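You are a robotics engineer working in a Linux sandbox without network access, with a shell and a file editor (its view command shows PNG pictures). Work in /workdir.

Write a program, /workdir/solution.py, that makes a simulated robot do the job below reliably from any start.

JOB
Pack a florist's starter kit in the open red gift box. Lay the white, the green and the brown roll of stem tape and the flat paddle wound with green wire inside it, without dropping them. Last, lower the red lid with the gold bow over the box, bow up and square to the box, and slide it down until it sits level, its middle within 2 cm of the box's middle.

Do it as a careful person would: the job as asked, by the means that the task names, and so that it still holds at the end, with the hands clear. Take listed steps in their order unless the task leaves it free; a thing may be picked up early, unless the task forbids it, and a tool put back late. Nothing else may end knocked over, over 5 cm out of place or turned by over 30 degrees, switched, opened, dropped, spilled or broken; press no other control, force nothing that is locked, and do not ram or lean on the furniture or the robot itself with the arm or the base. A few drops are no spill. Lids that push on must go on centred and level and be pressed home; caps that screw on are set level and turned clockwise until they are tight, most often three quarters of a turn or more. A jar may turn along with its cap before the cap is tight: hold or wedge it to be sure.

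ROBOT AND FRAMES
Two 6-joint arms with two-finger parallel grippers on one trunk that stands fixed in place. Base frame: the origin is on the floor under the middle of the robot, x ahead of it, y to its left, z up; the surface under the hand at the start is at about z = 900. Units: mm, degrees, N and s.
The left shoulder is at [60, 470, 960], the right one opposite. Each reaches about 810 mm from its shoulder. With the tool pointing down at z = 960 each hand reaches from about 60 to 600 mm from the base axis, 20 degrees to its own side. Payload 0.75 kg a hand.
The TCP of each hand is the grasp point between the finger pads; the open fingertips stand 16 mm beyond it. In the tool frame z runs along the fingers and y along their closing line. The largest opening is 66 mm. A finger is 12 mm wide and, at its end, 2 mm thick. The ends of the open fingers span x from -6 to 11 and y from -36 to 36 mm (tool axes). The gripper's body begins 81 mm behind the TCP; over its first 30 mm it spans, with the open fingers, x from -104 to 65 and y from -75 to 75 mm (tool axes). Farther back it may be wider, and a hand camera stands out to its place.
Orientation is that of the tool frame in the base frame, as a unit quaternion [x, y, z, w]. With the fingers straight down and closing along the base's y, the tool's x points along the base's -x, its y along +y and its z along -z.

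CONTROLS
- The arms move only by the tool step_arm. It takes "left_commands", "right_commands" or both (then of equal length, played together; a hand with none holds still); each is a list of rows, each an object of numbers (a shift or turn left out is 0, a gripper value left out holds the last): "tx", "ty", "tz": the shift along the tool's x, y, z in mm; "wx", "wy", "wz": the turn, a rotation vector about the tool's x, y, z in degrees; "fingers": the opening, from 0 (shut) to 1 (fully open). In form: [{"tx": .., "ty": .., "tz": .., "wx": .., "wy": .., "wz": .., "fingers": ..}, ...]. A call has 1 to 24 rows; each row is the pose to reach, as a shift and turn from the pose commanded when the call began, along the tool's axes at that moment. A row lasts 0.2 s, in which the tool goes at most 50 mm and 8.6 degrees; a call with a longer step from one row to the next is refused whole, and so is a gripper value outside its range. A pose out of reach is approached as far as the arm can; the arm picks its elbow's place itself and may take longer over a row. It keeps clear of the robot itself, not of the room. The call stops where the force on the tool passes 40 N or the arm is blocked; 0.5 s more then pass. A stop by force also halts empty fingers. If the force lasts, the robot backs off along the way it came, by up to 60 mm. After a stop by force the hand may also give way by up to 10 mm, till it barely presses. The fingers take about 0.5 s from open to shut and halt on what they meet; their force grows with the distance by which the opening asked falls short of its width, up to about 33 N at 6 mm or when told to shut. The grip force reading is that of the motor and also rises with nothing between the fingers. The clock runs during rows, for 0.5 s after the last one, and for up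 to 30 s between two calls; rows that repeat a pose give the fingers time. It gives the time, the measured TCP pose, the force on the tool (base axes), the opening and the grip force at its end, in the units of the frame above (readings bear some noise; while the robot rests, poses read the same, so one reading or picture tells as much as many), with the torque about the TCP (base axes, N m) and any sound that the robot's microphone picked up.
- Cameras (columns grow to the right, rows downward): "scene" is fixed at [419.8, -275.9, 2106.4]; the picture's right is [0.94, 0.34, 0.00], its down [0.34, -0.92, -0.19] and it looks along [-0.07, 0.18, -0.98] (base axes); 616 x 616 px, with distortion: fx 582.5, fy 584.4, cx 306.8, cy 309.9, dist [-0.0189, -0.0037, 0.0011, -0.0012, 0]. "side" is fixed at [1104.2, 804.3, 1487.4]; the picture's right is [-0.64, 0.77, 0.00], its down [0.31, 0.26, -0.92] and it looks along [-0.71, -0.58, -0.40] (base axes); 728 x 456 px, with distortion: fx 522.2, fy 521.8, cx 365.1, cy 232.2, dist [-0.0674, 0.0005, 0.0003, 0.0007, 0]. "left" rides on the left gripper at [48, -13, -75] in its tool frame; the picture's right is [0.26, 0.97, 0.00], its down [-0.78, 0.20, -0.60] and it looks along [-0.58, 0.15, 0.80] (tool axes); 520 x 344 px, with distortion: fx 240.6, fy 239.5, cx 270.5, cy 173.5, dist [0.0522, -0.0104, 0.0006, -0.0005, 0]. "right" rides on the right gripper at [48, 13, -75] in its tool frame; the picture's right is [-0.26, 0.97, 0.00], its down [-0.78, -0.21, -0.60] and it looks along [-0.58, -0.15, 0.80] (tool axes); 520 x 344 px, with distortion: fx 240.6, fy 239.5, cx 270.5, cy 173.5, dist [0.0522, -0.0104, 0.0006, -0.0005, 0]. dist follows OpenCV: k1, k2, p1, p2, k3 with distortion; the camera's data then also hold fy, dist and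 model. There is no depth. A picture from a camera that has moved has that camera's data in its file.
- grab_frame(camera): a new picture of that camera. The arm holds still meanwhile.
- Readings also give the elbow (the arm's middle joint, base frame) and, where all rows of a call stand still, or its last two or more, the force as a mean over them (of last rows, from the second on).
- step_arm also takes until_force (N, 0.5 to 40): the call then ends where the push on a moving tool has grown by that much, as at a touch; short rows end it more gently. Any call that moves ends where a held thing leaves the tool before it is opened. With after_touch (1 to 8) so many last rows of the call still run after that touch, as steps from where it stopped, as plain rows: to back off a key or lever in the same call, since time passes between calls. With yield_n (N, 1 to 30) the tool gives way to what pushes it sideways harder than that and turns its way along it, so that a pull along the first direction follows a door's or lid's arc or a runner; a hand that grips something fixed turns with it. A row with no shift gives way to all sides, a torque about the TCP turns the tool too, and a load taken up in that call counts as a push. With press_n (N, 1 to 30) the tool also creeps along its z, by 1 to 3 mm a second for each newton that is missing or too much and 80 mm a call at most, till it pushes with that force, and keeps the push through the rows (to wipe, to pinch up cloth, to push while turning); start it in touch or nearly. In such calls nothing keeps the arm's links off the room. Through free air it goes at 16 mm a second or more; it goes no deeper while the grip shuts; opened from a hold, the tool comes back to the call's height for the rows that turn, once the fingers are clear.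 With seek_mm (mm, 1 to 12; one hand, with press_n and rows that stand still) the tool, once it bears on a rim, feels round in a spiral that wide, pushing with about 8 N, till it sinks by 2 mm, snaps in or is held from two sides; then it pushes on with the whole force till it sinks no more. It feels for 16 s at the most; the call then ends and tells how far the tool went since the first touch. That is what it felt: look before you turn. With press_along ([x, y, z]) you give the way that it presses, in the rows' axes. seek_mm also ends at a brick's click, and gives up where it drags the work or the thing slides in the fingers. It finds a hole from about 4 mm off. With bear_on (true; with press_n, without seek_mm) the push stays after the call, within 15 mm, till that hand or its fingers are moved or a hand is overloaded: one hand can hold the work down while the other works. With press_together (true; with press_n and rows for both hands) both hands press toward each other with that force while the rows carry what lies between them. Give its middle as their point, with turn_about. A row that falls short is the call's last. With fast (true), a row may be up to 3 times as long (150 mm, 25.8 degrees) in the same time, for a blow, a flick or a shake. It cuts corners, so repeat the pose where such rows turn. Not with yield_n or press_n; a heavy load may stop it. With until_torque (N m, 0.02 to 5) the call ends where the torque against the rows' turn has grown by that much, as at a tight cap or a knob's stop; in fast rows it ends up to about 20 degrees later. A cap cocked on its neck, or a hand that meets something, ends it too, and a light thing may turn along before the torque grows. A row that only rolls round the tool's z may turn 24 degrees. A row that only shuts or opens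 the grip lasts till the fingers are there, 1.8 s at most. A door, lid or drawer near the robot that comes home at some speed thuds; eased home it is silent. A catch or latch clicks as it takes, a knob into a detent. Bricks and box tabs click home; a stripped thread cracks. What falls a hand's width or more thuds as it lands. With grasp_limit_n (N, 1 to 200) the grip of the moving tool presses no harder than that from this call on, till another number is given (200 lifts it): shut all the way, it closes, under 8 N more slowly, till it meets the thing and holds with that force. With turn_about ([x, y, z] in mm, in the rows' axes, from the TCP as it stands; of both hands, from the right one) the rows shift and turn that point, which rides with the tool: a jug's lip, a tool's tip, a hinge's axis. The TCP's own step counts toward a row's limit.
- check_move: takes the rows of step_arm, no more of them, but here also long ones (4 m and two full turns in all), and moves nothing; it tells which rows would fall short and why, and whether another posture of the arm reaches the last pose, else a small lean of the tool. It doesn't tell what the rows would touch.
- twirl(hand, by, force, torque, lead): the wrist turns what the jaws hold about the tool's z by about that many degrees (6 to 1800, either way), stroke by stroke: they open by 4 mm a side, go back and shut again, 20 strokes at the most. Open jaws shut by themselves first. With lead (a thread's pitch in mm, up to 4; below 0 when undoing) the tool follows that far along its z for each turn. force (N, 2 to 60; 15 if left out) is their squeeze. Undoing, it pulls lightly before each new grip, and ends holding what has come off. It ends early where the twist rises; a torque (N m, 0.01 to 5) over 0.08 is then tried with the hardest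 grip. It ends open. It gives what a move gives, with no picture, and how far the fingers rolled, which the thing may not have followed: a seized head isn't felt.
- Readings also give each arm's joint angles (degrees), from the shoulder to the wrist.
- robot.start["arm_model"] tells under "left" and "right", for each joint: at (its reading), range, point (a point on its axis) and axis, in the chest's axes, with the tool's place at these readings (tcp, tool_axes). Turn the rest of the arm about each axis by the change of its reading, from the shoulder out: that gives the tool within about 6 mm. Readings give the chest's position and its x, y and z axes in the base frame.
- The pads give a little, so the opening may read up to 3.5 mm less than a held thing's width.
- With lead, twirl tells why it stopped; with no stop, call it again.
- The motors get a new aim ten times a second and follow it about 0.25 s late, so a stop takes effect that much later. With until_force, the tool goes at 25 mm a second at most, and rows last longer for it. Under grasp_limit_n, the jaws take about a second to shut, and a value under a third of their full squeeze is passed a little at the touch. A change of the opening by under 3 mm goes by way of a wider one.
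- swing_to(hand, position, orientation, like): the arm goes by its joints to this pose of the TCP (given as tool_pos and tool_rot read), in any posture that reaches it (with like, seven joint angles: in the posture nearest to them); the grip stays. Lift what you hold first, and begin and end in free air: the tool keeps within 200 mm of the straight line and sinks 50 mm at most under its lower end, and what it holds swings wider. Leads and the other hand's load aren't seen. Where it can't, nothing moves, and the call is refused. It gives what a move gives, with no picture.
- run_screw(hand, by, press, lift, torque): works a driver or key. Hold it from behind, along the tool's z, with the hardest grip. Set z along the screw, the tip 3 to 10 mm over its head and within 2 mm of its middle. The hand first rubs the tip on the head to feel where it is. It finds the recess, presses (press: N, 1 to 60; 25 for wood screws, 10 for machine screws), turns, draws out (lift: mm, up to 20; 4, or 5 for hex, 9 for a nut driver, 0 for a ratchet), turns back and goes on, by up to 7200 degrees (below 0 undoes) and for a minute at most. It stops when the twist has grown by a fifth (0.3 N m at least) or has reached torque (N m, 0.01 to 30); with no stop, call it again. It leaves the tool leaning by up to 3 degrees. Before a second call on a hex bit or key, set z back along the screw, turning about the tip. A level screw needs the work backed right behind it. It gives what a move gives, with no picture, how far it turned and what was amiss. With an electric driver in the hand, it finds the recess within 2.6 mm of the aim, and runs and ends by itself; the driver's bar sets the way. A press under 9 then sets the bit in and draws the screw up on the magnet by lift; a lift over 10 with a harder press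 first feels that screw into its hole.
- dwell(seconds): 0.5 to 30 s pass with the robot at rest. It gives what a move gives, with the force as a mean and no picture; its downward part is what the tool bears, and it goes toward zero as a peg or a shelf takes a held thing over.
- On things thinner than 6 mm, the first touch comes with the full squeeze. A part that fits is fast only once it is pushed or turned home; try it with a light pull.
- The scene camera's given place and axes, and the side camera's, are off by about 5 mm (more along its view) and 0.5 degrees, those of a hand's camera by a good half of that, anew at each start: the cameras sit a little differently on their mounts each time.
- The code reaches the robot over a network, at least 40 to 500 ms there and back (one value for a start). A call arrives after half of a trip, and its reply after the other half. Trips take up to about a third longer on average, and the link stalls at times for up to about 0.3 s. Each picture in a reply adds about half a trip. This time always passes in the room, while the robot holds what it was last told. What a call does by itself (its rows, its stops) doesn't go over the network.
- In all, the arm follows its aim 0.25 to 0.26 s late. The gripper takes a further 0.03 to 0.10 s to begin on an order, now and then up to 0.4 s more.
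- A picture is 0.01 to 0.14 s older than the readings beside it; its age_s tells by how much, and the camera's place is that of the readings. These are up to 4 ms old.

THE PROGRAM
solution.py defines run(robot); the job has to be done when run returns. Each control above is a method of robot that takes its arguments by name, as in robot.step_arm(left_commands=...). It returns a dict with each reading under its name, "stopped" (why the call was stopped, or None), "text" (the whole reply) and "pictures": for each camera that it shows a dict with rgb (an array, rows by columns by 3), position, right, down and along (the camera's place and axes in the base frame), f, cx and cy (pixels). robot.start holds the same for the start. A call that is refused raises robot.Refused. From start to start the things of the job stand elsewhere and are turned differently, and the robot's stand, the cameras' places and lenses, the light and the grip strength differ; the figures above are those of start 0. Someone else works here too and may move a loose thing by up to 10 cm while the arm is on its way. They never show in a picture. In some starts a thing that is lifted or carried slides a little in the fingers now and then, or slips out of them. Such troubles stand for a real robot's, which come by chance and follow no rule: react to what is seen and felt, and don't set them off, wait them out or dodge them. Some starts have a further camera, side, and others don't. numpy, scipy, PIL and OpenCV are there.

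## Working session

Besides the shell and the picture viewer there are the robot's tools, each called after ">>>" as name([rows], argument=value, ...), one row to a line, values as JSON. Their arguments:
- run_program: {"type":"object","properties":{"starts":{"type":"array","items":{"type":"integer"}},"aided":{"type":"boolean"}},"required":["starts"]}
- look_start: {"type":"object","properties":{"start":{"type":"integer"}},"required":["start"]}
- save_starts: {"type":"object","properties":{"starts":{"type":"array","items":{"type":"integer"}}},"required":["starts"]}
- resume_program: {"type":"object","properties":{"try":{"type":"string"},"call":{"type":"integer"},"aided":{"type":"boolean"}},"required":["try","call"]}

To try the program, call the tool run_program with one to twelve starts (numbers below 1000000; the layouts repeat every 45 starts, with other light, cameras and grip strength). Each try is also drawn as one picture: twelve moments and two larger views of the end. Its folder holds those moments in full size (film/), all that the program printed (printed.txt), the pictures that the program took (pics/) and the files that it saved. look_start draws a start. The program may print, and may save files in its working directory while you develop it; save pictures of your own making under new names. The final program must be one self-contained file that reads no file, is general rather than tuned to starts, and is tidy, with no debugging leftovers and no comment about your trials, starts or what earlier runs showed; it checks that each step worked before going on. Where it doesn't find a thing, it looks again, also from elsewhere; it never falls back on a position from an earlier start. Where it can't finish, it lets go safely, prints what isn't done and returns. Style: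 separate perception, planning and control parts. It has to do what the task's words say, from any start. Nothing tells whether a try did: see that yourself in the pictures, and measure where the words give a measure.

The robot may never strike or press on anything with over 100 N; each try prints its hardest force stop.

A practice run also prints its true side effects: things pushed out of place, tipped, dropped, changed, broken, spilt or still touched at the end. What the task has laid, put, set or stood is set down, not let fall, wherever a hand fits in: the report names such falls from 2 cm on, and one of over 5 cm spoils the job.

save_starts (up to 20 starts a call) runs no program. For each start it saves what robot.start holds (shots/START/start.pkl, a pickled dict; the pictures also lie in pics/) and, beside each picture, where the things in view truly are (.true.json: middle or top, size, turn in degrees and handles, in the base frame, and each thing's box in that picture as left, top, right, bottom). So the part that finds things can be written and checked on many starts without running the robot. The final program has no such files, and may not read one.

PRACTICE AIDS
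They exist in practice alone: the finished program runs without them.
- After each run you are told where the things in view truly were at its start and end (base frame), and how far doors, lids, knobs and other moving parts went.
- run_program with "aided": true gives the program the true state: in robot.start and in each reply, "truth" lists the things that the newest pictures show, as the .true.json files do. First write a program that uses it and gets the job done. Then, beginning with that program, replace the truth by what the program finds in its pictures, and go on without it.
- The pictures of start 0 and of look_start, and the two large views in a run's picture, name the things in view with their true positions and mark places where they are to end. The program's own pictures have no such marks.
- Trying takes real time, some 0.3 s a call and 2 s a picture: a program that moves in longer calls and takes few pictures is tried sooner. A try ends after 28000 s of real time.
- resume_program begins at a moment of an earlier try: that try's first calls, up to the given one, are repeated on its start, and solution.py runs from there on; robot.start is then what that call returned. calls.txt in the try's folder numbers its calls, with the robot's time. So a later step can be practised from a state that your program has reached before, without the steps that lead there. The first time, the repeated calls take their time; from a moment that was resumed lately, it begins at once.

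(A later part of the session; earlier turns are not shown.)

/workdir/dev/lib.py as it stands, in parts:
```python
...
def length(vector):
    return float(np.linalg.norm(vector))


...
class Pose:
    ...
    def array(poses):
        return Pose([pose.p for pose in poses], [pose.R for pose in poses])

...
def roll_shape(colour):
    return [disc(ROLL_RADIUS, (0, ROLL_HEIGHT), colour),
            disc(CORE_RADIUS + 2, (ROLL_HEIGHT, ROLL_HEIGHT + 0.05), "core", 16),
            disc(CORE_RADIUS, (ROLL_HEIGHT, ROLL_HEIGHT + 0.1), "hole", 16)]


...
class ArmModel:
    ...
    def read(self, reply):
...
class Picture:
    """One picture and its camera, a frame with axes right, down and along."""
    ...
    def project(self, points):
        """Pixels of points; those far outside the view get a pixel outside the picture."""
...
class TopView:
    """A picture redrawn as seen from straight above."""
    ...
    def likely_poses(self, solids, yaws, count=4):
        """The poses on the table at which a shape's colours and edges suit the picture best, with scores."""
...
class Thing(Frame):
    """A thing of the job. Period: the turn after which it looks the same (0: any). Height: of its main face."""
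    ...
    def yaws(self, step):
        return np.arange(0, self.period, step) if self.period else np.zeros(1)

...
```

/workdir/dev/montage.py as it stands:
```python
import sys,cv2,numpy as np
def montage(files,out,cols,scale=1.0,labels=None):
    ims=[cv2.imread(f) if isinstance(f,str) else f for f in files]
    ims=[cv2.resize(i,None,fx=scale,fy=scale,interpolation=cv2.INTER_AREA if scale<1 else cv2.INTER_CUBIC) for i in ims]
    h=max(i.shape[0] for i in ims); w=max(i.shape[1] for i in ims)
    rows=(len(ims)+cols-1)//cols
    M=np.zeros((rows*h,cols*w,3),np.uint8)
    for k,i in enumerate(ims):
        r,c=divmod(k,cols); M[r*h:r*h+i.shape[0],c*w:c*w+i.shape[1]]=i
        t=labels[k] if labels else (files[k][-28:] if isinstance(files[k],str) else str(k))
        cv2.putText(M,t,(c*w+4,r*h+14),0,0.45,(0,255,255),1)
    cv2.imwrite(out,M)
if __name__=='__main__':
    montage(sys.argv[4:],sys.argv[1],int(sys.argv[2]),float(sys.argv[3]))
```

```bash
cd /workdir; cat src/4_perception.py src/5_locate.py
```

```text
# ======================================================================================
# Perception: the outlines of the shapes are fitted to colour steps in the pictures
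# ======================================================================================

def tone(rgb):
    """Colour as log ratios and (less trusted) log brightness: steps in it hardly depend on light."""
    r, g, b = np.moveaxis(np.log(np.asarray(rgb, np.float32) + 12), -1, 0)
    return np.stack([0.2 * (r + g + b), r - g, g - b], axis=-1)


MATERIALS = list(COLOURS) + ["arm"]
TONES = tone(list(COLOURS.values()) + [COLOURS["finger"]])


class Picture:
    """One picture and its camera, a frame with axes right, down and along."""

    def __init__(self, data, camera=None):
        self.rgb = np.asarray(data["rgb"], np.float32)
        self.tone = tone(cv2.GaussianBlur(self.rgb, (0, 0), 0.6))
        self.size = np.array(self.rgb.shape[1::-1])
        self.focal = np.array([data["f"], data.get("fy", data["f"])], float)
        self.centre = np.array([data["cx"], data["cy"]], float)
        self.dist = np.asarray(data.get("dist", np.zeros(5)), float)
        self.camera = camera or Frame(self.given_pose(data))

    @staticmethod
    def given_pose(data):
        u, _, v = np.linalg.svd(np.array([data["right"], data["down"], data["along"]], float).T)
        return Pose(data["position"], u @ v)

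    def project(self, points):
        """Pixels of points; those far outside the view get a pixel outside the picture."""
        q = self.camera.world.local(points)
        x, y = np.moveaxis(q[..., :2] / np.maximum(q[..., 2:], 1e-3), -1, 0)
        r2 = np.minimum(x * x + y * y, 3.0)
        k1, k2, p1, p2, k3 = self.dist
        gain = 1 + r2 * (k1 + r2 * (k2 + r2 * k3))
        bent = np.stack([x * gain + 2 * p1 * x * y + p2 * (r2 + 2 * x * x),
                         y * gain + 2 * p2 * x * y + p1 * (r2 + 2 * y * y)], axis=-1)
        return np.where((r2 < 3.0)[..., None], bent * self.focal + self.centre, -1e4)

    def rays(self, pixels):
        flat = (np.asarray(pixels, float).reshape(-1, 1, 2) - self.centre) / self.focal
        flat = cv2.undistortPoints(flat, np.eye(3), self.dist)[:, 0]
        return unit(np.c_[flat, np.ones(len(flat))]) @ self.camera.world.R.T

    def holds(self, pixels, margin=3):
        return np.all((pixels >= margin) & (pixels <= self.size - 1 - margin), axis=-1)


def lookup(image, pixels):
    pixels = np.ascontiguousarray(pixels, np.float32)
    return cv2.remap(image, pixels, None, cv2.INTER_LINEAR, borderMode=cv2.BORDER_REPLICATE)


def cast(eye, rays, bodies):
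    """Distance, material and body (-1: the table) that each ray meets first."""
    depth = np.full(len(rays), np.inf)
    material, owner = np.zeros(len(rays), int), np.full(len(rays), -1)
    for index, body in enumerate(bodies):
        pose = body.world
        local_eye, local_rays = pose.local(eye), rays @ pose.R
        for solid in body.solids:
            entry = solid.entry(local_eye, local_rays)
            nearer = entry < depth
            depth[nearer], owner[nearer] = entry[nearer], index
            material[nearer] = MATERIALS.index(solid.material)
    return depth, material, owner


class Outline:
    """Points on the visible edges of the tracked bodies, and the colour step due at each."""

    SPACING, FAINT, ANY_EDGE = 3.0, 0.07, 0.45

    def __init__(self, picture, tracked, bodies):
        self.picture = picture
        eye = picture.camera.world.p
        parts = [self.edge_points(body, eye) for body in tracked]
        points, tangents = (np.concatenate([part[i] for part in parts]) for i in (0, 1))
        owner = np.concatenate([np.full(len(part[0]), i) for i, part in enumerate(parts)])
        pixels = picture.project(points)
        keep = picture.holds(pixels, 5)
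        points, tangents, owner, pixels = points[keep], tangents[keep], owner[keep], pixels[keep]
        along = unit(picture.project(points + 0.1 * tangents) - pixels)
        normals = along[:, ::-1] * (1, -1)
        keep, steps = self.visible_steps(points, pixels, normals, tracked, bodies)
        self.points, self.owner, self.pixels = points[keep], owner[keep], pixels[keep]
        self.normals, self.steps = normals[keep], steps[keep]

    def edge_points(self, body, eye):
        pose = body.world
        edges = pose.apply(np.concatenate([solid.outline(pose.local(eye)) for solid in body.solids]))
        spans = edges[:, 1] - edges[:, 0]
        sights = edges.mean(axis=1) - eye
        seen = np.linalg.norm(np.cross(spans, sights), axis=1) / (sights ** 2).sum(axis=1)
        counts = np.minimum(np.round(seen * self.picture.focal[0] / self.SPACING), 80).astype(int)
        edge = np.repeat(np.arange(len(edges)), counts)
        share = (np.arange(len(edge)) - (np.cumsum(counts) - counts)[edge] + 0.5) / counts[edge]
        return edges[edge, 0] + spans[edge] * share[:, None], unit(spans[edge])

    def visible_steps(self, points, pixels, normals, tracked, bodies):
        count, eye = len(points), self.picture.camera.world.p
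        if not count:
            return np.zeros(0, bool), np.zeros((0, 3))
        probes = np.concatenate([pixels + shift * normals for shift in (0, -1.5, 1.5, -5, 5)])
        depth, material, owner = (a.reshape(5, count) for a in cast(eye, self.picture.rays(probes), bodies))
        distance = np.linalg.norm(points - eye, axis=1)
        steps = TONES[material[2]] - TONES[material[1]]
        foreign = np.array([body not in tracked for body in bodies] + [False])[owner]
        masked = (material == MATERIALS.index("arm")) | (foreign & (material == MATERIALS.index("finger")))
        hidden = (depth[0] < distance - 3) | (masked & (depth < distance + 40)).any(axis=0)
        hidden |= (np.maximum(depth[1], depth[2]) < distance - 3)
        return ~hidden & (np.linalg.norm(steps, axis=1) > 0.1), steps

    def likeness(self, found):
        """How well found colour steps (points by tries by 3) agree with those due, from 0 to 1."""
        due = np.linalg.norm(self.steps, axis=1)[:, None]
        part = np.maximum(np.einsum("ntc,nc->nt", found, self.steps) / due, 0)
        agreement = part ** 2 / ((found ** 2).sum(axis=2) + 1e-4)
        return agreement * np.tanh(part / (0.3 * due + 0.06))

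    def search(self, reach):
        """Offset along each normal to the best edge within reach, and its likeness.

        Glare and shade change colours, so a clear edge of another colour also counts in part."""
        offsets = np.arange(-reach - 3.5, reach + 3.6, 0.5)
        lines = self.pixels[:, None] + offsets[:, None] * self.normals[:, None]
        sideways = self.normals[:, None, ::-1] * (1, -1)
        tones, rgb = (np.array([lookup(image, lines + k * sideways) for k in (-1.5, 0, 1.5)])
                      for image in (self.picture.tone, self.picture.rgb))
        steps, rgb = (tones[:, :, 6:] - tones[:, :, :-6]).mean(axis=0), rgb.mean(axis=0)
        across, along = ((step ** 2).sum(axis=2) for step in (steps, (tones[2] - tones[0])[:, 3:-3]))
        any_edge = (across - 2 * along) / (across + 2 * along + self.FAINT ** 2)
        likeness = np.maximum(self.likeness(steps), self.ANY_EDGE * any_edge)[:, 4:-4]
        contrast = np.linalg.norm(rgb[:, 4:] - rgb[:, :-4], axis=2)[:, 4:-4]
        before, at, after = contrast[:, :-2], contrast[:, 1:-1], contrast[:, 2:]
        offsets = offsets[7:-7]
        merit = likeness * ((at >= before) & (at >= after)) * (1 - 0.4 * (offsets / reach) ** 2)
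        best = np.arange(len(merit)), merit.argmax(axis=1)
        fine = 0.25 * (after - before)[best] / np.maximum((2 * at - before - after)[best], 1e-3)
        return offsets[best[1]] + np.clip(fine, -0.25, 0.25), likeness[best] * (merit[best] > 0)

    def best_shifts(self, reach, count=3):
        """The few shifts of the whole outline within reach that suit the picture best."""
        grid = np.arange(-reach, reach + 0.1, 2.0)
        shifts = np.stack(np.meshgrid(grid, grid), axis=-1).reshape(-1, 2)
        smooth = cv2.GaussianBlur(self.picture.tone, (0, 0), 1.2)
        spots = (self.pixels[:, None] + shifts).astype(np.float32)
        across = 3 * self.normals[:, None].astype(np.float32)
        score = self.likeness(lookup(smooth, spots + across) - lookup(smooth, spots - across)).mean(axis=0)
        peaks = score == cv2.dilate(score.reshape(len(grid), -1), np.ones((5, 5))).ravel()
        return shifts[np.argsort(-score * peaks)[:count]]

    def slopes(self, tracked, frames):
        """How far each point moves along its normal for a small step of each frame."""
        gradient = np.stack([((self.picture.project(self.points + 0.1 * axis) - self.pixels)
                              * self.normals).sum(axis=1) / 0.1 for axis in np.eye(3)], axis=1)
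        columns = []
        for frame in frames:
            rides = np.array([body.rides_on(frame) for body in tracked], float)[self.owner]
            sign = rides - self.picture.camera.rides_on(frame)
            axes = frame.parent.world.R if frame.parent else np.eye(3)
            moment = np.radians(np.cross(self.points - frame.world.p, gradient))
            columns.append(sign[:, None] * np.c_[gradient @ axes, moment @ axes])
        return np.hstack(columns)


@dataclass
class Fit:
    """Poses for some frames and the doubt left in them, with each body's matched and due edge points."""
    poses: dict
    doubt: dict
    matched: dict
    due: dict
    cost: float

    def share(self, *bodies):
        bodies = bodies or self.due
        return sum(self.matched[b] for b in bodies) / max(sum(self.due[b] for b in bodies), 1)

    def lacks(self, body):
        """Whether so few of a body's edges show that shade and glare can't be the reason."""
        return self.matched[body] < 0.48 * self.due[body] - 19

    @property
    def merit(self):
        return self.share() - 0.004 * self.cost

    def adopt(self):
        for frame, pose in self.poses.items():
            frame.pose = pose


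class Fitter:
    """Finds poses for some frames in which the tracked bodies' outlines suit the pictures."""

    NOISE = 1.5

    def __init__(self, pictures, tracked, bodies, doubts):
        self.pictures, self.tracked, self.bodies = pictures, list(tracked), list(bodies)
        self.frames = list(doubts)
        self.priors = [frame.pose for frame in self.frames]
        self.stiffness = np.linalg.inv(block_diag(*doubts.values()))

    def offset(self):
        return np.concatenate([prior.step_to(f.pose) for prior, f in zip(self.priors, self.frames)])

    def outlines(self):
        found = (Outline(picture, self.tracked, self.bodies) for picture in self.pictures)
        return [outline for outline in found if len(outline.points)]

    def solve(self, slopes, offsets, weights, scale):
        """Moves the frames by one robust least-squares step."""
        step, offset = np.zeros(slopes.shape[1]), self.offset()
        for width in (3 * scale, 2 * scale, scale, scale):
            robust = weights / (1 + ((offsets - slopes @ step) / width) ** 2) ** 2 / self.NOISE ** 2
            normal = slopes.T @ (slopes * robust[:, None]) + self.stiffness
            step = np.linalg.solve(normal, slopes.T @ (robust * offsets) - self.stiffness @ offset)
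        for frame, part in zip(self.frames, step.reshape(-1, 6)):
            frame.pose = frame.pose.nudged(part)
        return step, normal

    def refine(self, reaches):
        """A step for each reach in pixels. The frames are then put back till the fit is adopted."""
        matched, due = np.zeros((2, len(self.tracked)))
        normal = self.stiffness
        for reach in reaches:
            outlines = self.outlines()
            if not outlines:
                break
            slopes = np.vstack([o.slopes(self.tracked, self.frames) for o in outlines])
            offsets, weights = np.hstack([o.search(reach) for o in outlines])
            step, normal = self.solve(slopes, offsets, weights, 0.5 + reach / 3)
            owner = np.concatenate([o.owner for o in outlines])
            good = (np.abs(offsets - slopes @ step) < 1.5) & (weights > 0.3)
            matched, due = (np.bincount(owner, w, len(self.tracked)) for w in (good, None))
        left = np.linalg.inv(normal)
        fit = Fit({frame: frame.pose for frame in self.frames},
                  {frame: left[6 * i:6 * i + 6, 6 * i:6 * i + 6] for i, frame in enumerate(self.frames)},
                  dict(zip(self.tracked, matched)), dict(zip(self.tracked, due)),
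                  self.offset() @ self.stiffness @ self.offset())
        for frame, prior in zip(self.frames, self.priors):
            frame.pose = prior
        return fit

    def search(self, reach, reaches, leading=()):
        """Like refine, where the leading bodies (or all) may be many pixels off in the first picture."""
        leading = list(leading) or self.tracked
        outline = Outline(self.pictures[0], leading, self.bodies)
        fits = [self.refine(reaches)]
        if len(outline.points):
            slopes = outline.slopes(leading, self.frames)
            for shift in outline.best_shifts(reach):
                self.solve(slopes, outline.normals @ shift, np.full(len(slopes), 20 / len(slopes)), reach)
                fits.append(self.refine(reaches))
        return max(fits, key=lambda fit: fit.merit)


def edge_field(tones):
    """Strength and direction of the edges in a picture, as two maps (the angle is doubled)."""
    tones = cv2.GaussianBlur(np.float32(tones), (0, 0), 1.0)
    gx, gy = np.gradient(tones, axis=(0, 1))
    power = (gx ** 2 + gy ** 2).sum(axis=-1) + 0.02 ** 2
    return [np.nan_to_num(part.sum(axis=-1) / power) for part in (gx ** 2 - gy ** 2, 2 * gx * gy)]


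def correlate(image, kernel):
    return cv2.filter2D(np.float32(image), -1, np.float32(kernel), borderType=cv2.BORDER_CONSTANT)


class TopView:
    """A picture redrawn as seen from straight above."""

    CELL = 3.0
    CORNER = np.array([160.0, -640.0])
    SHAPE = (270, 427)

    def __init__(self, picture):
        self.picture = picture
        self.cells = self.CORNER + self.CELL * np.moveaxis(np.indices(self.SHAPE), 0, -1)
        middle = self.at_height(TABLE_Z)[40:200, 85:340]
        self.cast_of_light = np.nanmedian(middle, axis=(0, 1)) - TONES[0]

    def at_height(self, z):
        pixels = self.picture.project(np.dstack([self.cells, np.full(self.SHAPE, z)]))
        return np.where(self.picture.holds(pixels, 0)[..., None], lookup(self.picture.tone, pixels), np.nan)

    def resemblance(self, tones, material):
        width = 0.085 + 0.25 * length(TONES[material] - TONES[0])
        misfit = (tones - self.cast_of_light - TONES[material]) / (1.4, 1, 1) / width
        return np.nan_to_num(1 / (1 + (misfit ** 2).sum(axis=-1)))

    def stencil(self, solids, yaw):
        """The material in each cell of a shape seen from above."""
        half = int(max(length(c[:2]) for solid in solids for c in solid.corners) / self.CELL) + 4
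        stencil = np.zeros((2 * half + 1,) * 2, np.uint8)
        for solid in sorted(solids, key=lambda solid: solid.corners[:, 2].max()):
            corners = Pose.level(0, 0, 0, yaw).apply(solid.corners)[:, 1::-1] / self.CELL + half
            cv2.fillConvexPoly(stencil, cv2.convexHull(np.int32(16 * corners)),
                               MATERIALS.index(solid.material), shift=4)
        return stencil

    def likely_poses(self, solids, yaws, count=4):
        """The poses on the table at which a shape's colours and edges suit the picture best, with scores."""
        tones = self.at_height(TABLE_Z + np.median([solid.corners[:, 2].max() for solid in solids]))
        edges, scores = edge_field(tones), []
        colours = {m: self.resemblance(tones, m) for m in {MATERIALS.index(s.material) for s in solids}}
        for yaw in yaws:
            stencil = self.stencil(solids, yaw)
            parts = {m: (stencil == m) / np.sqrt((stencil == m).sum() + 1) for m in colours}
            colour = sum(correlate(colours[m], part) for m, part in parts.items()) / sum(parts.values()).sum()
            due = edge_field(TONES[stencil])
            edge = sum(map(correlate, edges, due)) / np.hypot(*due).sum()
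            scores.append(colour * np.maximum(edge, 0))
        best = np.max(scores, axis=0)
        peaks = best * (best == cv2.dilate(best, np.ones((11, 11))))
        spots = zip(*np.unravel_index(np.argsort(-peaks, axis=None)[:count], self.SHAPE))
        turns = np.argmax(scores, axis=0)
        return [(best[spot], Pose.level(*self.cells[spot], TABLE_Z, yaws[turns[spot]])) for spot in spots]

    def bare_table(self):
        """Cells of the table's colour, also where shaded or reddened by the light from the box."""
        misfit = self.at_height(TABLE_Z) - self.cast_of_light - TONES[0]
        misfit[..., 1] -= np.clip(misfit[..., 1], 0, 0.2)
        bare = np.uint8(((misfit / (0.43, 0.085, 0.085)) ** 2).sum(axis=-1) < 1)
        return cv2.morphologyEx(cv2.medianBlur(bare, 5), cv2.MORPH_OPEN, np.ones((5, 5))) > 0

    def table_top(self):
        """The hull of the bare cells that join the table's middle with no step in brightness."""
        brightness = cv2.GaussianBlur(self.at_height(TABLE_Z)[..., 0], (0, 0), 1.5)
        even = np.uint8(self.bare_table() & (np.hypot(*np.gradient(brightness)) < 0.015))
        labels = cv2.connectedComponents(cv2.morphologyEx(even, cv2.MORPH_OPEN, np.ones((5, 5))))[1]
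        cells = cv2.findNonZero(np.uint8(np.isin(labels, labels[80:180, 105:265]) & (labels > 0)))
        return cv2.fillConvexPoly(np.zeros_like(even), cv2.convexHull(cells), 1)

    def hidden_by(self, bodies):
        eye, hidden = self.picture.camera.world.p, np.zeros(self.SHAPE, np.uint8)
        for body in bodies:
            sights = body.corners() - eye
            shadow = eye + sights * (TABLE_Z - eye[2]) / sights[:, 2:]
            cells = (shadow[:, :2] - self.CORNER) / self.CELL
            cv2.fillConvexPoly(hidden, cv2.convexHull(np.int32(cells[:, ::-1].round())), 1)
        return cv2.dilate(hidden, np.ones((7, 7))) > 0
```

```bash
cd /workdir; python3 - <<'E'
import sys,glob; sys.path.insert(0,'dev')
from montage import montage
fs=[]
for s in (351025,364526):
    d=f'runs/037_start{s}'
    print(s,[f.split('/')[-1] for f in sorted(glob.glob(d+'/pics/*scene.png'))])
    fs+=sorted(glob.glob(d+'/pics/*scene.png'))[:5]
montage(fs,'v/boxmoved.png',5,0.52)
E
sed -n 1,48p runs/037_start351025/calls.txt | cut -c1-110
```

```text
351025 ['000_scene.png', '006_scene.png', '040_scene.png', '066_scene.png', '094_scene.png', '121_scene.png', '146_scene.png', '168_scene.png', '183_scene.png', '186_scene.png', '193_scene.png', '197_scene.png', '200_scene.png']
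364526 ['000_scene.png', '007_scene.png', '042_scene.png', '058_scene.png', '084_scene.png', '109_scene.png', '134_scene.png', '157_scene.png', '181_scene.png', '205_scene.png', '220_scene.png', '223_scene.png', '230_scene.png', '234_scene.png', '237_scene.png', '250_scene.png', '253_scene.png']
1 4.8 s step_arm
2 5.6 s swing_to
3 7.2 s step_arm
4 8.0 s swing_to
5 8.1 s grab_frame
6 19.5 s step_arm
7 19.6 s grab_frame
8 24.9 s step_arm
9 25.8 s swing_to
10 30.9 s step_arm
11 30.9 s grab_frame
12 36.9 s step_arm
13 37.7 s swing_to
14 43.1 s step_arm
15 43.2 s grab_frame
16 47.7 s step_arm
17 47.7 s grab_frame
18 51.3 s step_arm
19 51.3 s grab_frame
20 55.2 s step_arm
21 56.4 s step_arm
22 57.8 s step_arm
23 57.8 s grab_frame
24 62.7 s step_arm
25 63.9 s step_arm
26 65.2 s step_arm
27 67.2 s step_arm
28 72.0 s step_arm
29 72.8 s swing_to
30 72.9 s grab_frame
31 81.2 s step_arm
32 81.3 s grab_frame
33 83.8 s step_arm
34 83.9 s grab_frame
35 86.0 s step_arm
36 86.1 s grab_frame
37 88.4 s step_arm
38 89.6 s step_arm
39 91.0 s step_arm
40 91.0 s grab_frame
41 96.2 s step_arm
42 96.2 s grab_frame
43 99.5 s step_arm
44 100.9 s step_arm
45 102.7 s step_arm
46 104.5 s step_arm
47 104.5 s grab_frame
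48 111.1 s step_arm
```

View /workdir/v/boxmoved.png

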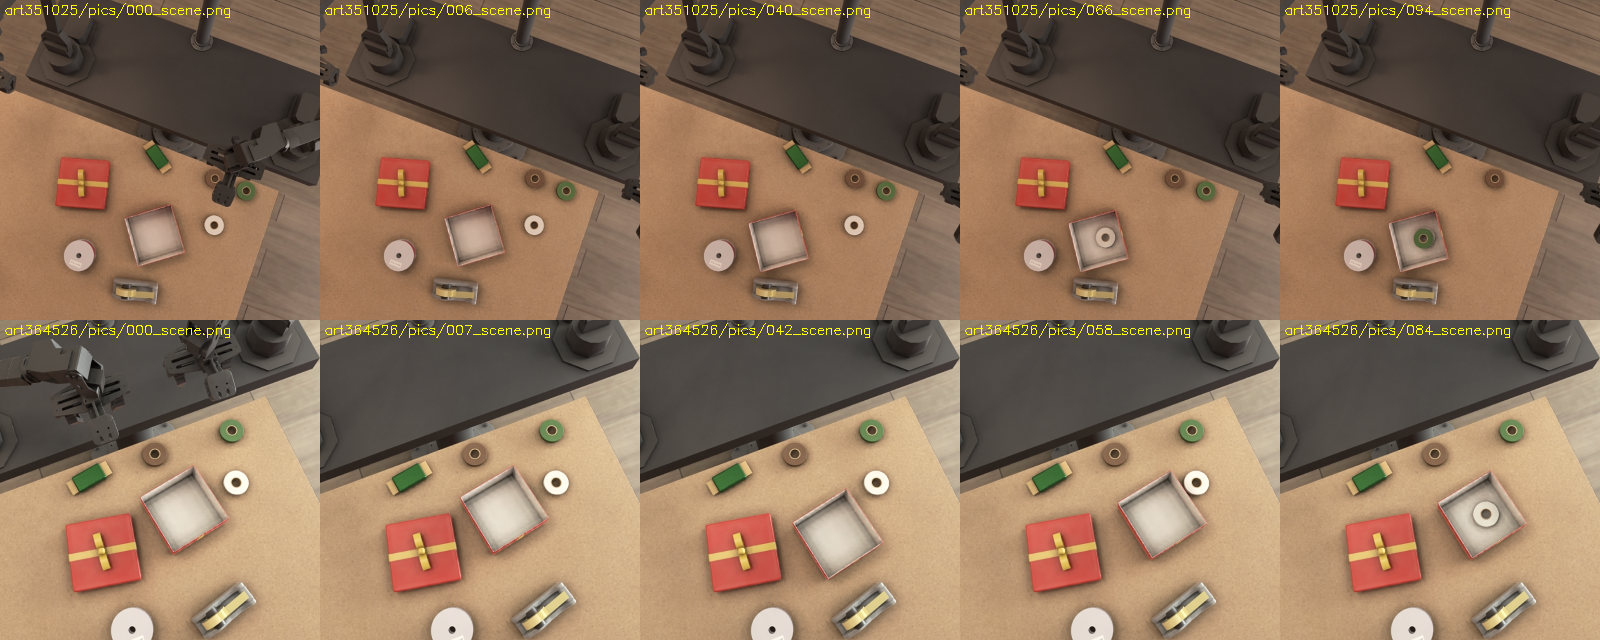

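>>> run_program(starts=[459035,472536,486037,499538,513039,526540,540041,553543,567044,580542,594042,607518])

```text
start 459035: the program ran to its end; ended at 309 s after 152 calls; force stops 0; side effects: none; picture: runs/038_start459035/film.png
truly, at the start (base frame, mm): stem tape middle [391.0, 191.0, 906.0], turned -71.0 degrees; gift box top [512.0, -37.0, 904.0], turned -12.0 degrees; stem tape middle [312.0, 87.0, 906.0], turned 120.0 degrees; stem tape middle [336.0, -104.0, 906.0], turned 43.0 degrees; paddle of florist wire middle [311.0, -274.0, 909.0], turned -99.0 degrees; box lid middle [498.0, -307.0, 926.0], turned 67.0 degrees; gift box middle [512.0, -37.0, 936.0], turned -12.0 degrees
truly, at the end (base frame, mm): stem tape middle [512.0, -57.0, 910.0], turned -168.0 degrees; stem tape middle [512.0, -55.0, 923.0], turned 137.0 degrees; stem tape middle [515.0, -56.0, 936.0], turned 60.0 degrees; paddle of florist wire middle [508.0, -50.0, 952.0], turned -146.0 degrees; box lid middle [514.0, -38.0, 972.0], turned 79.0 degrees; gift box middle [513.0, -38.0, 936.0], turned -11.0 degrees
The kit is in the box and the lid is on.

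start 472536: the program ran to its end; ended at 348 s after 175 calls; force stops 0; side effects: none; picture: runs/038_start472536/film.png
truly, at the start (base frame, mm): stem tape middle [714.0, 324.0, 906.0], turned -67.0 degrees; gift box top [602.0, 124.0, 904.0], turned 91.0 degrees; stem tape middle [361.0, 325.0, 906.0], turned -105.0 degrees; stem tape middle [457.0, 189.0, 906.0], turned -161.0 degrees; paddle of florist wire middle [360.0, -47.0, 909.0], turned 124.0 degrees; box lid middle [616.0, -187.0, 926.0], turned -161.0 degrees; gift box middle [602.0, 124.0, 936.0], turned 91.0 degrees
truly, at the end (base frame, mm): stem tape middle [582.0, 121.0, 910.0], turned -54.0 degrees; stem tape middle [585.0, 120.0, 923.0], turned -93.0 degrees; stem tape middle [585.0, 117.0, 936.0], turned -139.0 degrees; paddle of florist wire middle [590.0, 117.0, 952.0], turned 137.0 degrees; box lid middle [603.0, 123.0, 972.0], turned 1.0 degrees; gift box middle [603.0, 122.0, 936.0], turned 91.0 degrees
truly, parts that move: leaf shine spray trigger turns from 0 (shut) to 20 (open) degrees: -0 at the start, -0 to -0 on the way, -0 at the end
The kit is in the box and the lid is on.

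start 486037: the program ran to its end; ended at 365 s after 175 calls; force stops 0; side effects: none; picture: runs/038_start486037/film.png
truly, at the start (base frame, mm): stem tape middle [513.0, 239.0, 906.0], turned -63.0 degrees; gift box top [507.0, -25.0, 904.0], turned 86.0 degrees; stem tape middle [358.0, 272.0, 906.0], turned 142.0 degrees; stem tape middle [306.0, 99.0, 906.0], turned -111.0 degrees; paddle of florist wire middle [305.0, -56.0, 909.0], turned 0.0 degrees; box lid middle [502.0, -226.0, 926.0], turned 78.0 degrees; gift box middle [507.0, -25.0, 936.0], turned 86.0 degrees
truly, at the end (base frame, mm): stem tape middle [513.0, -44.0, 910.0], turned -26.0 degrees; stem tape middle [522.0, -39.0, 923.0], turned -163.0 degrees; stem tape middle [524.0, -37.0, 936.0], turned -114.0 degrees; paddle of florist wire middle [522.0, -38.0, 952.0], turned 41.0 degrees; box lid middle [513.0, -23.0, 972.0], turned 86.0 degrees; gift box middle [513.0, -23.0, 936.0], turned 86.0 degrees
The kit is in the box and the lid is on.

start 499538: the program ran to its end; ended at 348 s after 183 calls; force stops 0; side effects: none; picture: runs/038_start499538/film.png
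truly, at the start (base frame, mm): stem tape middle [618.0, 490.0, 906.0], turned -40.0 degrees; gift box top [565.0, 230.0, 904.0], turned -101.0 degrees; stem tape middle [507.0, 407.0, 906.0], turned -131.0 degrees; stem tape middle [357.0, 304.0, 906.0], turned 167.0 degrees; paddle of florist wire middle [428.0, -33.0, 909.0], turned -120.0 degrees; box lid middle [623.0, -119.0, 926.0], turned 179.0 degrees; gift box middle [565.0, 230.0, 936.0], turned -101.0 degrees
truly, at the end (base frame, mm): stem tape middle [586.0, 212.0, 910.0], turned -89.0 degrees; stem tape middle [552.0, 279.0, 910.0], turned -143.0 degrees; stem tape middle [568.0, 254.0, 923.0], turned 153.0 degrees; paddle of florist wire middle [568.0, 251.0, 939.0], turned -26.0 degrees; box lid middle [571.0, 238.0, 972.0], turned -11.0 degrees; gift box middle [571.0, 237.0, 936.0], turned -101.0 degrees
truly, parts that move: leaf shine spray trigger turns from 0 (shut) to 20 (open) degrees: -0 at the start, -0 to -0 on the way, -0 at the end
Setback: the white roll isn't where it was expected.
The kit is in the box and the lid is on.

start 513039: the program ran to its end; ended at 284 s after 149 calls; force stops 0; side effects: none; picture: runs/038_start513039/film.png
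truly, at the start (base frame, mm): stem tape middle [572.0, 456.0, 906.0], turned -80.0 degrees; gift box top [580.0, 220.0, 904.0], turned -90.0 degrees; stem tape middle [464.0, 413.0, 906.0], turned 107.0 degrees; stem tape middle [368.0, 169.0, 906.0], turned 124.0 degrees; paddle of florist wire middle [351.0, 46.0, 909.0], turned -44.0 degrees; box lid middle [553.0, -84.0, 926.0], turned 13.0 degrees; gift box middle [580.0, 220.0, 936.0], turned -90.0 degrees
truly, at the end (base frame, mm): stem tape middle [561.0, 213.0, 910.0], turned -80.0 degrees; stem tape middle [561.0, 212.0, 923.0], turned 109.0 degrees; stem tape middle [561.0, 212.0, 936.0], turned 157.0 degrees; paddle of florist wire middle [567.0, 212.0, 952.0], turned -59.0 degrees; box lid middle [581.0, 215.0, 972.0], turned -179.0 degrees; gift box middle [581.0, 216.0, 936.0], turned -89.0 degrees
The kit is in the box and the lid is on.

start 526540: the program ran to its end; ended at 321 s after 151 calls; force stops 0; side effects: none; picture: runs/038_start526540/film.png
truly, at the start (base frame, mm): stem tape middle [585.0, 366.0, 906.0], turned -164.0 degrees; gift box top [555.0, 104.0, 904.0], turned -85.0 degrees; stem tape middle [396.0, 302.0, 906.0], turned 178.0 degrees; stem tape middle [347.0, 163.0, 906.0], turned -88.0 degrees; paddle of florist wire middle [309.0, -114.0, 909.0], turned -95.0 degrees; box lid middle [476.0, -181.0, 926.0], turned -92.0 degrees; gift box middle [555.0, 104.0, 936.0], turned -85.0 degrees
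truly, at the end (base frame, mm): stem tape middle [535.0, 96.0, 910.0], turned -163.0 degrees; gift box top [557.0, 102.0, 904.0], turned -85.0 degrees; stem tape middle [536.0, 98.0, 923.0], turned -166.0 degrees; stem tape middle [536.0, 100.0, 936.0], turned -69.0 degrees; paddle of florist wire middle [545.0, 100.0, 952.0], turned -83.0 degrees; box lid middle [557.0, 101.0, 972.0], turned 5.0 degrees; gift box middle [557.0, 102.0, 936.0], turned -85.0 degrees
The kit is in the box and the lid is on.

start 540041: the program ran to its end; ended at 306 s after 158 calls; force stops 0; side effects: none; picture: runs/038_start540041/film.png
truly, at the start (base frame, mm): stem tape middle [525.0, 314.0, 906.0], turned 1.0 degrees; gift box top [599.0, 170.0, 904.0], turned -170.0 degrees; stem tape middle [382.0, 362.0, 906.0], turned -83.0 degrees; stem tape middle [353.0, 216.0, 906.0], turned -133.0 degrees; paddle of florist wire middle [441.0, 19.0, 909.0], turned -77.0 degrees; box lid middle [608.0, -114.0, 926.0], turned 61.0 degrees; gift box middle [599.0, 170.0, 936.0], turned -170.0 degrees
truly, at the end (base frame, mm): stem tape middle [580.0, 163.0, 910.0], turned 20.0 degrees; stem tape middle [580.0, 167.0, 923.0], turned -58.0 degrees; stem tape middle [581.0, 166.0, 936.0], turned -94.0 degrees; paddle of florist wire middle [587.0, 168.0, 952.0], turned -35.0 degrees; box lid middle [599.0, 169.0, 972.0], turned -170.0 degrees; gift box middle [599.0, 170.0, 936.0], turned -170.0 degrees
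Setback: the green roll isn't where it was expected.
The kit is in the box and the lid is on.

start 553543: the program ran to its end; ended at 319 s after 168 calls; force stops 0; side effects: none; picture: runs/038_start553543/film.png
truly, at the start (base frame, mm): stem tape middle [740.0, 316.0, 906.0], turned 127.0 degrees; gift box top [603.0, 138.0, 904.0], turned 86.0 degrees; stem tape middle [426.0, 376.0, 906.0], turned 57.0 degrees; stem tape middle [345.0, 104.0, 906.0], turned -110.0 degrees; paddle of florist wire middle [406.0, -9.0, 909.0], turned 160.0 degrees; box lid middle [620.0, -188.0, 926.0], turned 141.0 degrees; gift box middle [603.0, 138.0, 936.0], turned 86.0 degrees
truly, at the end (base frame, mm): stem tape middle [583.0, 138.0, 910.0], turned 135.0 degrees; stem tape middle [583.0, 138.0, 923.0], turned 65.0 degrees; stem tape middle [589.0, 139.0, 936.0], turned -71.0 degrees; paddle of florist wire middle [590.0, 139.0, 952.0], turned 130.0 degrees; box lid middle [602.0, 139.0, 972.0], turned -5.0 degrees; gift box middle [603.0, 139.0, 936.0], turned 86.0 degrees
truly, parts that move: leaf shine spray trigger turns from 0 (shut) to 20 (open) degrees: -0 at the start, -0 to -0 on the way, -0 at the end
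The kit is in the box and the lid is on.

start 567044: the program ran to its end; ended at 332 s after 165 calls; force stops 0; side effects: none; picture: runs/038_start567044/film.png
truly, at the start (base frame, mm): stem tape middle [679.0, 348.0, 906.0], turned -115.0 degrees; gift box top [591.0, 111.0, 904.0], turned -7.0 degrees; stem tape middle [483.0, 261.0, 906.0], turned 84.0 degrees; stem tape middle [310.0, 120.0, 906.0], turned -124.0 degrees; paddle of florist wire middle [369.0, -95.0, 909.0], turned 149.0 degrees; box lid middle [623.0, -157.0, 926.0], turned -67.0 degrees; gift box middle [591.0, 111.0, 936.0], turned -7.0 degrees
truly, at the end (base frame, mm): stem tape middle [570.0, 112.0, 910.0], turned -124.0 degrees; stem tape middle [570.0, 113.0, 923.0], turned 105.0 degrees; stem tape middle [577.0, 108.0, 936.0], turned -89.0 degrees; paddle of florist wire middle [584.0, 101.0, 952.0], turned 173.0 degrees; box lid middle [591.0, 112.0, 972.0], turned 173.0 degrees; gift box middle [590.0, 111.0, 936.0], turned -7.0 degrees
truly, parts that move: leaf shine spray trigger turns from 0 (shut) to 20 (open) degrees: -0 at the start, -0 to -0 on the way, -0 at the end
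The kit is in the box and the lid is on.

start 580542: the program ran to its end; ended at 509 s after 225 calls; force stops 0; side effects: none; picture: runs/038_start580542/film.png
truly, at the start (base frame, mm): stem tape middle [680.0, 203.0, 906.0], turned 128.0 degrees; gift box top [639.0, -15.0, 904.0], turned 92.0 degrees; stem tape middle [550.0, 220.0, 906.0], turned 46.0 degrees; stem tape middle [435.0, 76.0, 906.0], turned -113.0 degrees; paddle of florist wire middle [507.0, -236.0, 909.0], turned 18.0 degrees; box lid middle [722.0, -288.0, 926.0], turned -98.0 degrees; gift box middle [639.0, -15.0, 936.0], turned 92.0 degrees
truly, at the end (base frame, mm): stem tape middle [614.0, -21.0, 910.0], turned 42.0 degrees; stem tape middle [613.0, -19.0, 923.0], turned -64.0 degrees; stem tape middle [614.0, -17.0, 936.0], turned -147.0 degrees; paddle of florist wire middle [618.0, -20.0, 952.0], turned 49.0 degrees; box lid middle [632.0, -22.0, 972.0], turned -176.0 degrees; gift box middle [632.0, -21.0, 936.0], turned 94.0 degrees
truly, parts that move: leaf shine spray trigger turns from 0 (shut) to 20 (open) degrees: -0 at the start, -0 to -0 on the way, -0 at the end
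Setback: the green roll isn't where it was expected.
The kit is in the box and the lid is on.

start 594042: the program ran to its end; ended at 489 s after 213 calls; force stops 0; side effects: none; picture: runs/038_start594042/film.png
truly, at the start (base frame, mm): stem tape middle [680.0, 203.0, 906.0], turned 128.0 degrees; gift box top [639.0, -15.0, 904.0], turned 92.0 degrees; stem tape middle [550.0, 220.0, 906.0], turned 46.0 degrees; stem tape middle [435.0, 76.0, 906.0], turned -113.0 degrees; paddle of florist wire middle [507.0, -236.0, 909.0], turned 18.0 degrees; box lid middle [722.0, -288.0, 926.0], turned -98.0 degrees; gift box middle [639.0, -15.0, 936.0], turned 92.0 degrees
truly, at the end (base frame, mm): stem tape middle [603.0, -17.0, 910.0], turned 33.0 degrees; stem tape middle [604.0, -21.0, 923.0], turned -48.0 degrees; stem tape middle [605.0, -20.0, 936.0], turned -151.0 degrees; paddle of florist wire middle [610.0, -19.0, 952.0], turned 51.0 degrees; box lid middle [622.0, -18.0, 972.0], turned -174.0 degrees; gift box middle [623.0, -18.0, 936.0], turned 95.0 degrees
truly, parts that move: leaf shine spray trigger turns from 0 (shut) to 20 (open) degrees: -0 at the start, -0 to -0 on the way, -0 at the end
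The kit is in the box and the lid is on.

start 607518: the program ran to its end; ended at 448 s after 217 calls; force stops 0; side effects: none; picture: runs/038_start607518/film.png
truly, at the start (base frame, mm): stem tape middle [715.0, 318.0, 906.0], turned 24.0 degrees; gift box top [595.0, 120.0, 904.0], turned -90.0 degrees; stem tape middle [449.0, 397.0, 906.0], turned 115.0 degrees; stem tape middle [399.0, 229.0, 906.0], turned -72.0 degrees; paddle of florist wire middle [418.0, 14.0, 909.0], turned 41.0 degrees; box lid middle [681.0, -89.0, 926.0], turned 89.0 degrees; gift box middle [595.0, 120.0, 936.0], turned -90.0 degrees
truly, at the end (base frame, mm): stem tape middle [618.0, 113.0, 910.0], turned 6.0 degrees; stem tape middle [623.0, 108.0, 923.0], turned 114.0 degrees; stem tape middle [610.0, 113.0, 936.0], turned -74.0 degrees; paddle of florist wire middle [607.0, 112.0, 952.0], turned 136.0 degrees; box lid middle [595.0, 120.0, 972.0], turned -180.0 degrees; gift box middle [595.0, 121.0, 936.0], turned -90.0 degrees
truly, parts that move: leaf shine spray trigger turns from 0 (shut) to 20 (open) degrees: -0 at the start, -0 to -0 on the way, -0 at the end
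Setback: the white roll isn't where it was expected.
The kit is in the box and the lid is on.
```

```bash
cd /workdir; cat > dev/t40.py <<'E'
import sys,glob,json,re; sys.path.insert(0,'/workdir/dev')
from lib import *
from multiprocessing import Pool
def load(f):
    d=json.load(open(f[:-4]+'.json')); d['rgb']=cv2.imread(f)[...,::-1]; return Picture(d)
def one(d):
    m=re.findall(r'Setback: the (.*) isn',open(d+'/printed.txt').read())
    n=open(d+'/printed.txt').read().count('Setback')
    if not n: return None
    name=m[0]
    th=Thing(name,{'box':box_shape,'paddle':paddle_shape,'lid':lid_shape}.get(name,lambda:roll_shape(name.split()[0]))(),{'box':90,'paddle':180,'lid':180}.get(name,0))
    out=[]
    for f in sorted(glob.glob(d+'/pics/*scene.png'))[1:9]:
        s,p=TopView(load(f)).likely_poses(th.solids,th.yaws(10))[0]
        out.append((s,p.p[:2]))
    first=out[0][1]; nxt=next((p for s,p in out if length(p-first)>9),first)
    return f"{d[5:]} setbacks {n} {name:11s} from {first} first elsewhere at {nxt} shift {length(nxt-first):.0f}"
if __name__=='__main__':
    ds=sorted(d for r in('035','036','037','038') for d in glob.glob(f'runs/{r}_start*'))
    with Pool(4) as P: R=[r for r in P.map(one,ds) if r]
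    print('\n'.join(R)); print(len(R),'of',len(ds))
E
python3 dev/t40.py; python3 - <<'E'
import sys,glob; sys.path.insert(0,'dev')
from montage import montage
ds=sorted(d for r in('036','037','038') for d in glob.glob(f'runs/{r}_start*'))
montage([sorted(glob.glob(d+'/film/*.png'))[-1] for d in ds],'v/end038.png',6,0.42,[d.split('start')[1] for d in ds])
E
md5sum solution.py runs/035_start315087/solution.py runs/038_start607518/solution.py; grep -n -i -E "open\(|truth|pickle|import os|debug|trial|start [0-9]" solution.py; grep -n "print(" solution.py
```

```text
035_start365095 setbacks 1 green roll  from [454. 272.] first elsewhere at [490. 344.] shift 80
035_start514983 setbacks 1 paddle      from [ 310. -196.] first elsewhere at [ 319. -253.] shift 58
035_start564981 setbacks 1 white roll  from [505. 101.] first elsewhere at [430. 119.] shift 77
035_start614982 setbacks 1 white roll  from [325. 158.] first elsewhere at [388.  95.] shift 89
035_start664980 setbacks 1 white roll  from [529. 182.] first elsewhere at [472. 200.] shift 60
035_start714981 setbacks 1 paddle      from [367. -91.] first elsewhere at [439. -67.] shift 76
035_start819978 setbacks 1 green roll  from [388. 347.] first elsewhere at [370. 290.] shift 60
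036_start135001 setbacks 1 paddle      from [310. -55.] first elsewhere at [ 328. -139.] shift 86
036_start202508 setbacks 1 white roll  from [604. 125.] first elsewhere at [682.  80.] shift 90
036_start216009 setbacks 1 brown roll  from [301. 119.] first elsewhere at [292.  47.] shift 73
036_start243013 setbacks 1 paddle      from [ 343. -298.] first elsewhere at [ 328. -202.] shift 97
036_start256514 setbacks 1 brown roll  from [316.  35.] first elsewhere at [343. -10.] shift 52
037_start310520 setbacks 1 white roll  from [571. 155.] first elsewhere at [598. 239.] shift 88
037_start324022 setbacks 1 green roll  from [481. 323.] first elsewhere at [526. 353.] shift 54
037_start351025 setbacks 1 box         from [544. 101.] first elsewhere at [580.  56.] shift 58
037_start364526 setbacks 1 box         from [496.   8.] first elsewhere at [562.  14.] shift 66
037_start378028 setbacks 1 white roll  from [583. 275.] first elsewhere at [619. 311.] shift 51
037_start391529 setbacks 1 white roll  from [619. 203.] first elsewhere at [535. 227.] shift 87
037_start405030 setbacks 1 green roll  from [379. 299.] first elsewhere at [391. 353.] shift 55
037_start432032 setbacks 1 white roll  from [586. 353.] first elsewhere at [559. 419.] shift 71
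038_start499538 setbacks 1 white roll  from [619. 488.] first elsewhere at [697. 488.] shift 78
038_start540041 setbacks 1 green roll  from [394. 374.] first elsewhere at [436. 302.] shift 83
038_start580542 setbacks 1 green roll  from [538. 212.] first elsewhere at [358.  -1.] shift 279
038_start607518 setbacks 1 white roll  from [706. 329.] first elsewhere at [601. 314.] shift 106
24 of 48
366a3de4fcf5f798889fdbcaea02ca3c  solution.py
366a3de4fcf5f798889fdbcaea02ca3c  runs/035_start315087/solution.py
366a3de4fcf5f798889fdbcaea02ca3c  runs/038_start607518/solution.py
1639:            print(f"The {thing.name} fell into its place and can't be laid anew.")
1656:                print(f"Setback: {trouble}.")
1661:        print(f"Not done. Not in place: {left}." if left else "The kit is in the box and the lid is on.")
```

View /workdir/v/end038.png

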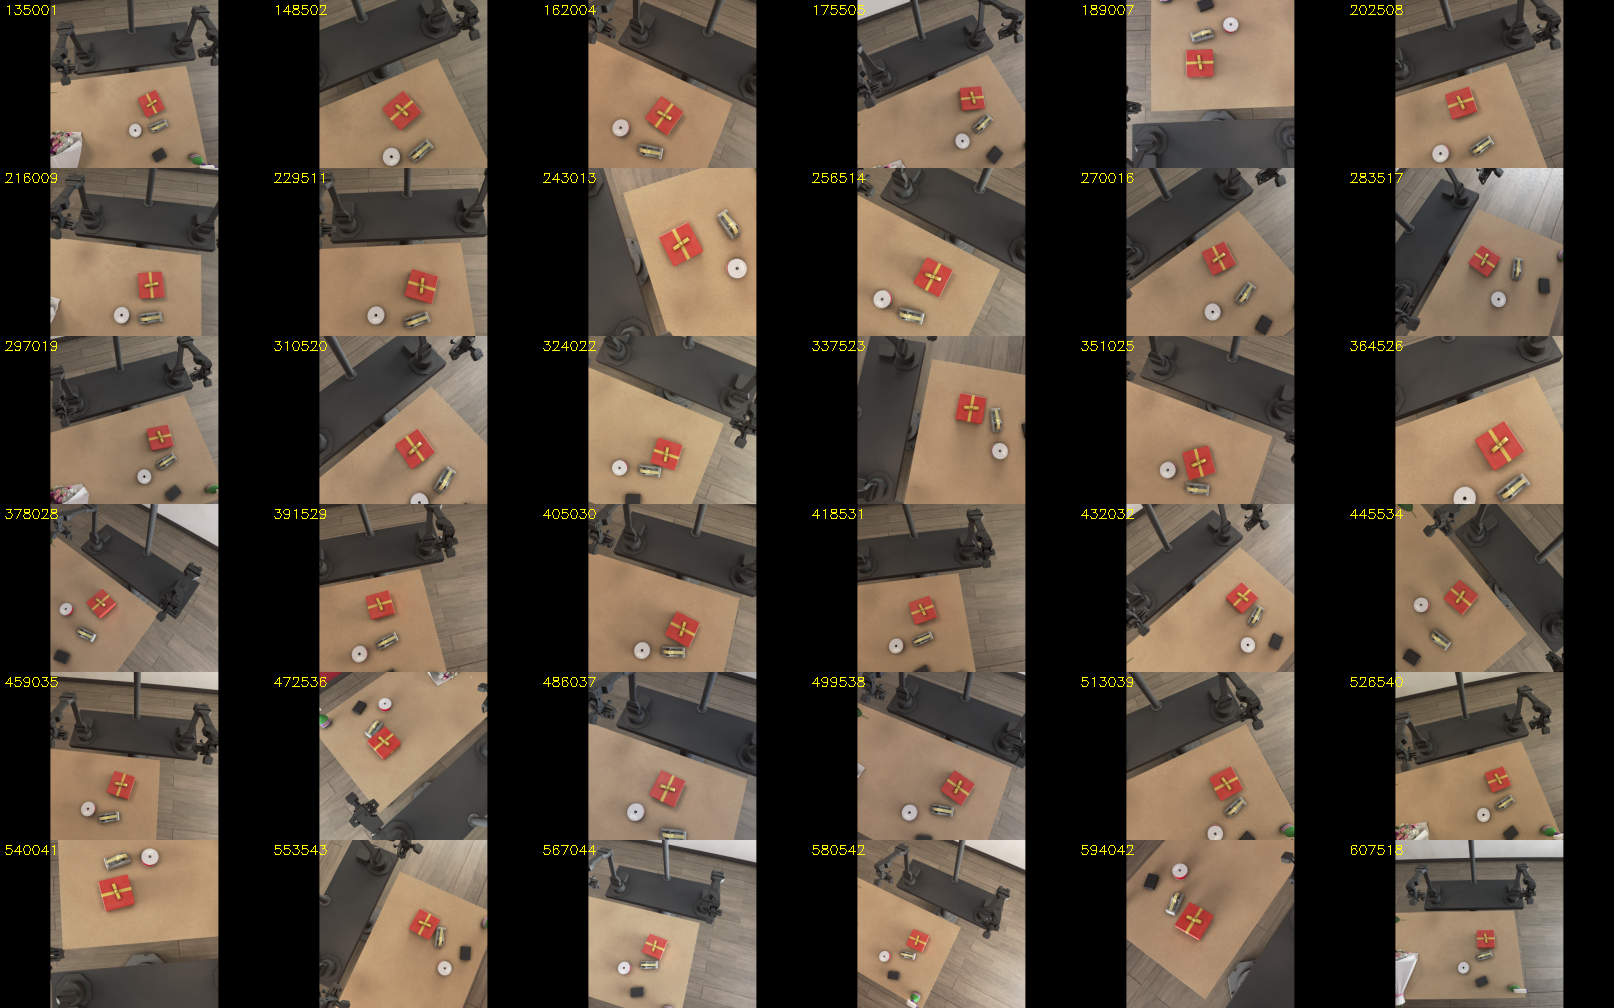

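```bash
cd /workdir; python3 - <<'E'
import sys,glob,json; sys.path.insert(0,'dev')
from t40 import *
from montage import montage
ims=[];lab=[]
for s,c in ((580542,'green'),(607518,'white')):
    d=f'runs/038_start{s}'; th=Thing(c,roll_shape(c),0)
    fs=sorted(glob.glob(d+'/pics/*scene.png'))[1:9]
    for f in fs:
        P=load(f); sc,p=TopView(P).likely_poses(th.solids,th.yaws(10))[0]
        print(s,f[-13:],'%.2f'%sc,p.p[:2])
    for f in (fs[2:7] if c=='green' else fs[:5]):
        P=load(f); u,v=P.project(np.array([520.,100,900])).astype(int); r=int(P.focal[0]*0.33)
        im=cv2.copyMakeBorder(cv2.imread(f),r,r,r,r,0)[v:v+2*r,u:u+2*r]
        ims.append(cv2.resize(im,(320,320))); lab.append(f'{s} {f[-13:-10]}')
montage(ims,'v/two.png',5,1.0,lab)
E
```

```text
580542 007_scene.png 0.55 [538. 212.]
580542 035_scene.png 0.55 [538. 212.]
580542 064_scene.png 0.55 [538. 212.]
580542 090_scene.png 0.55 [538. 212.]
580542 116_scene.png 0.53 [358.  -1.]
580542 126_scene.png 0.52 [343. -52.]
580542 151_scene.png 0.48 [541. -94.]
580542 175_scene.png 0.16 [544. -94.]
607518 006_scene.png 0.58 [706. 329.]
607518 044_scene.png 0.58 [601. 314.]
607518 055_scene.png 0.57 [679. 281.]
607518 082_scene.png 0.41 [607. 125.]
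607518 107_scene.png 0.21 [391. 242.]
607518 131_scene.png 0.19 [595. 125.]
607518 156_scene.png 0.19 [595. 125.]
607518 180_scene.png 0.12 [850. -82.]
```

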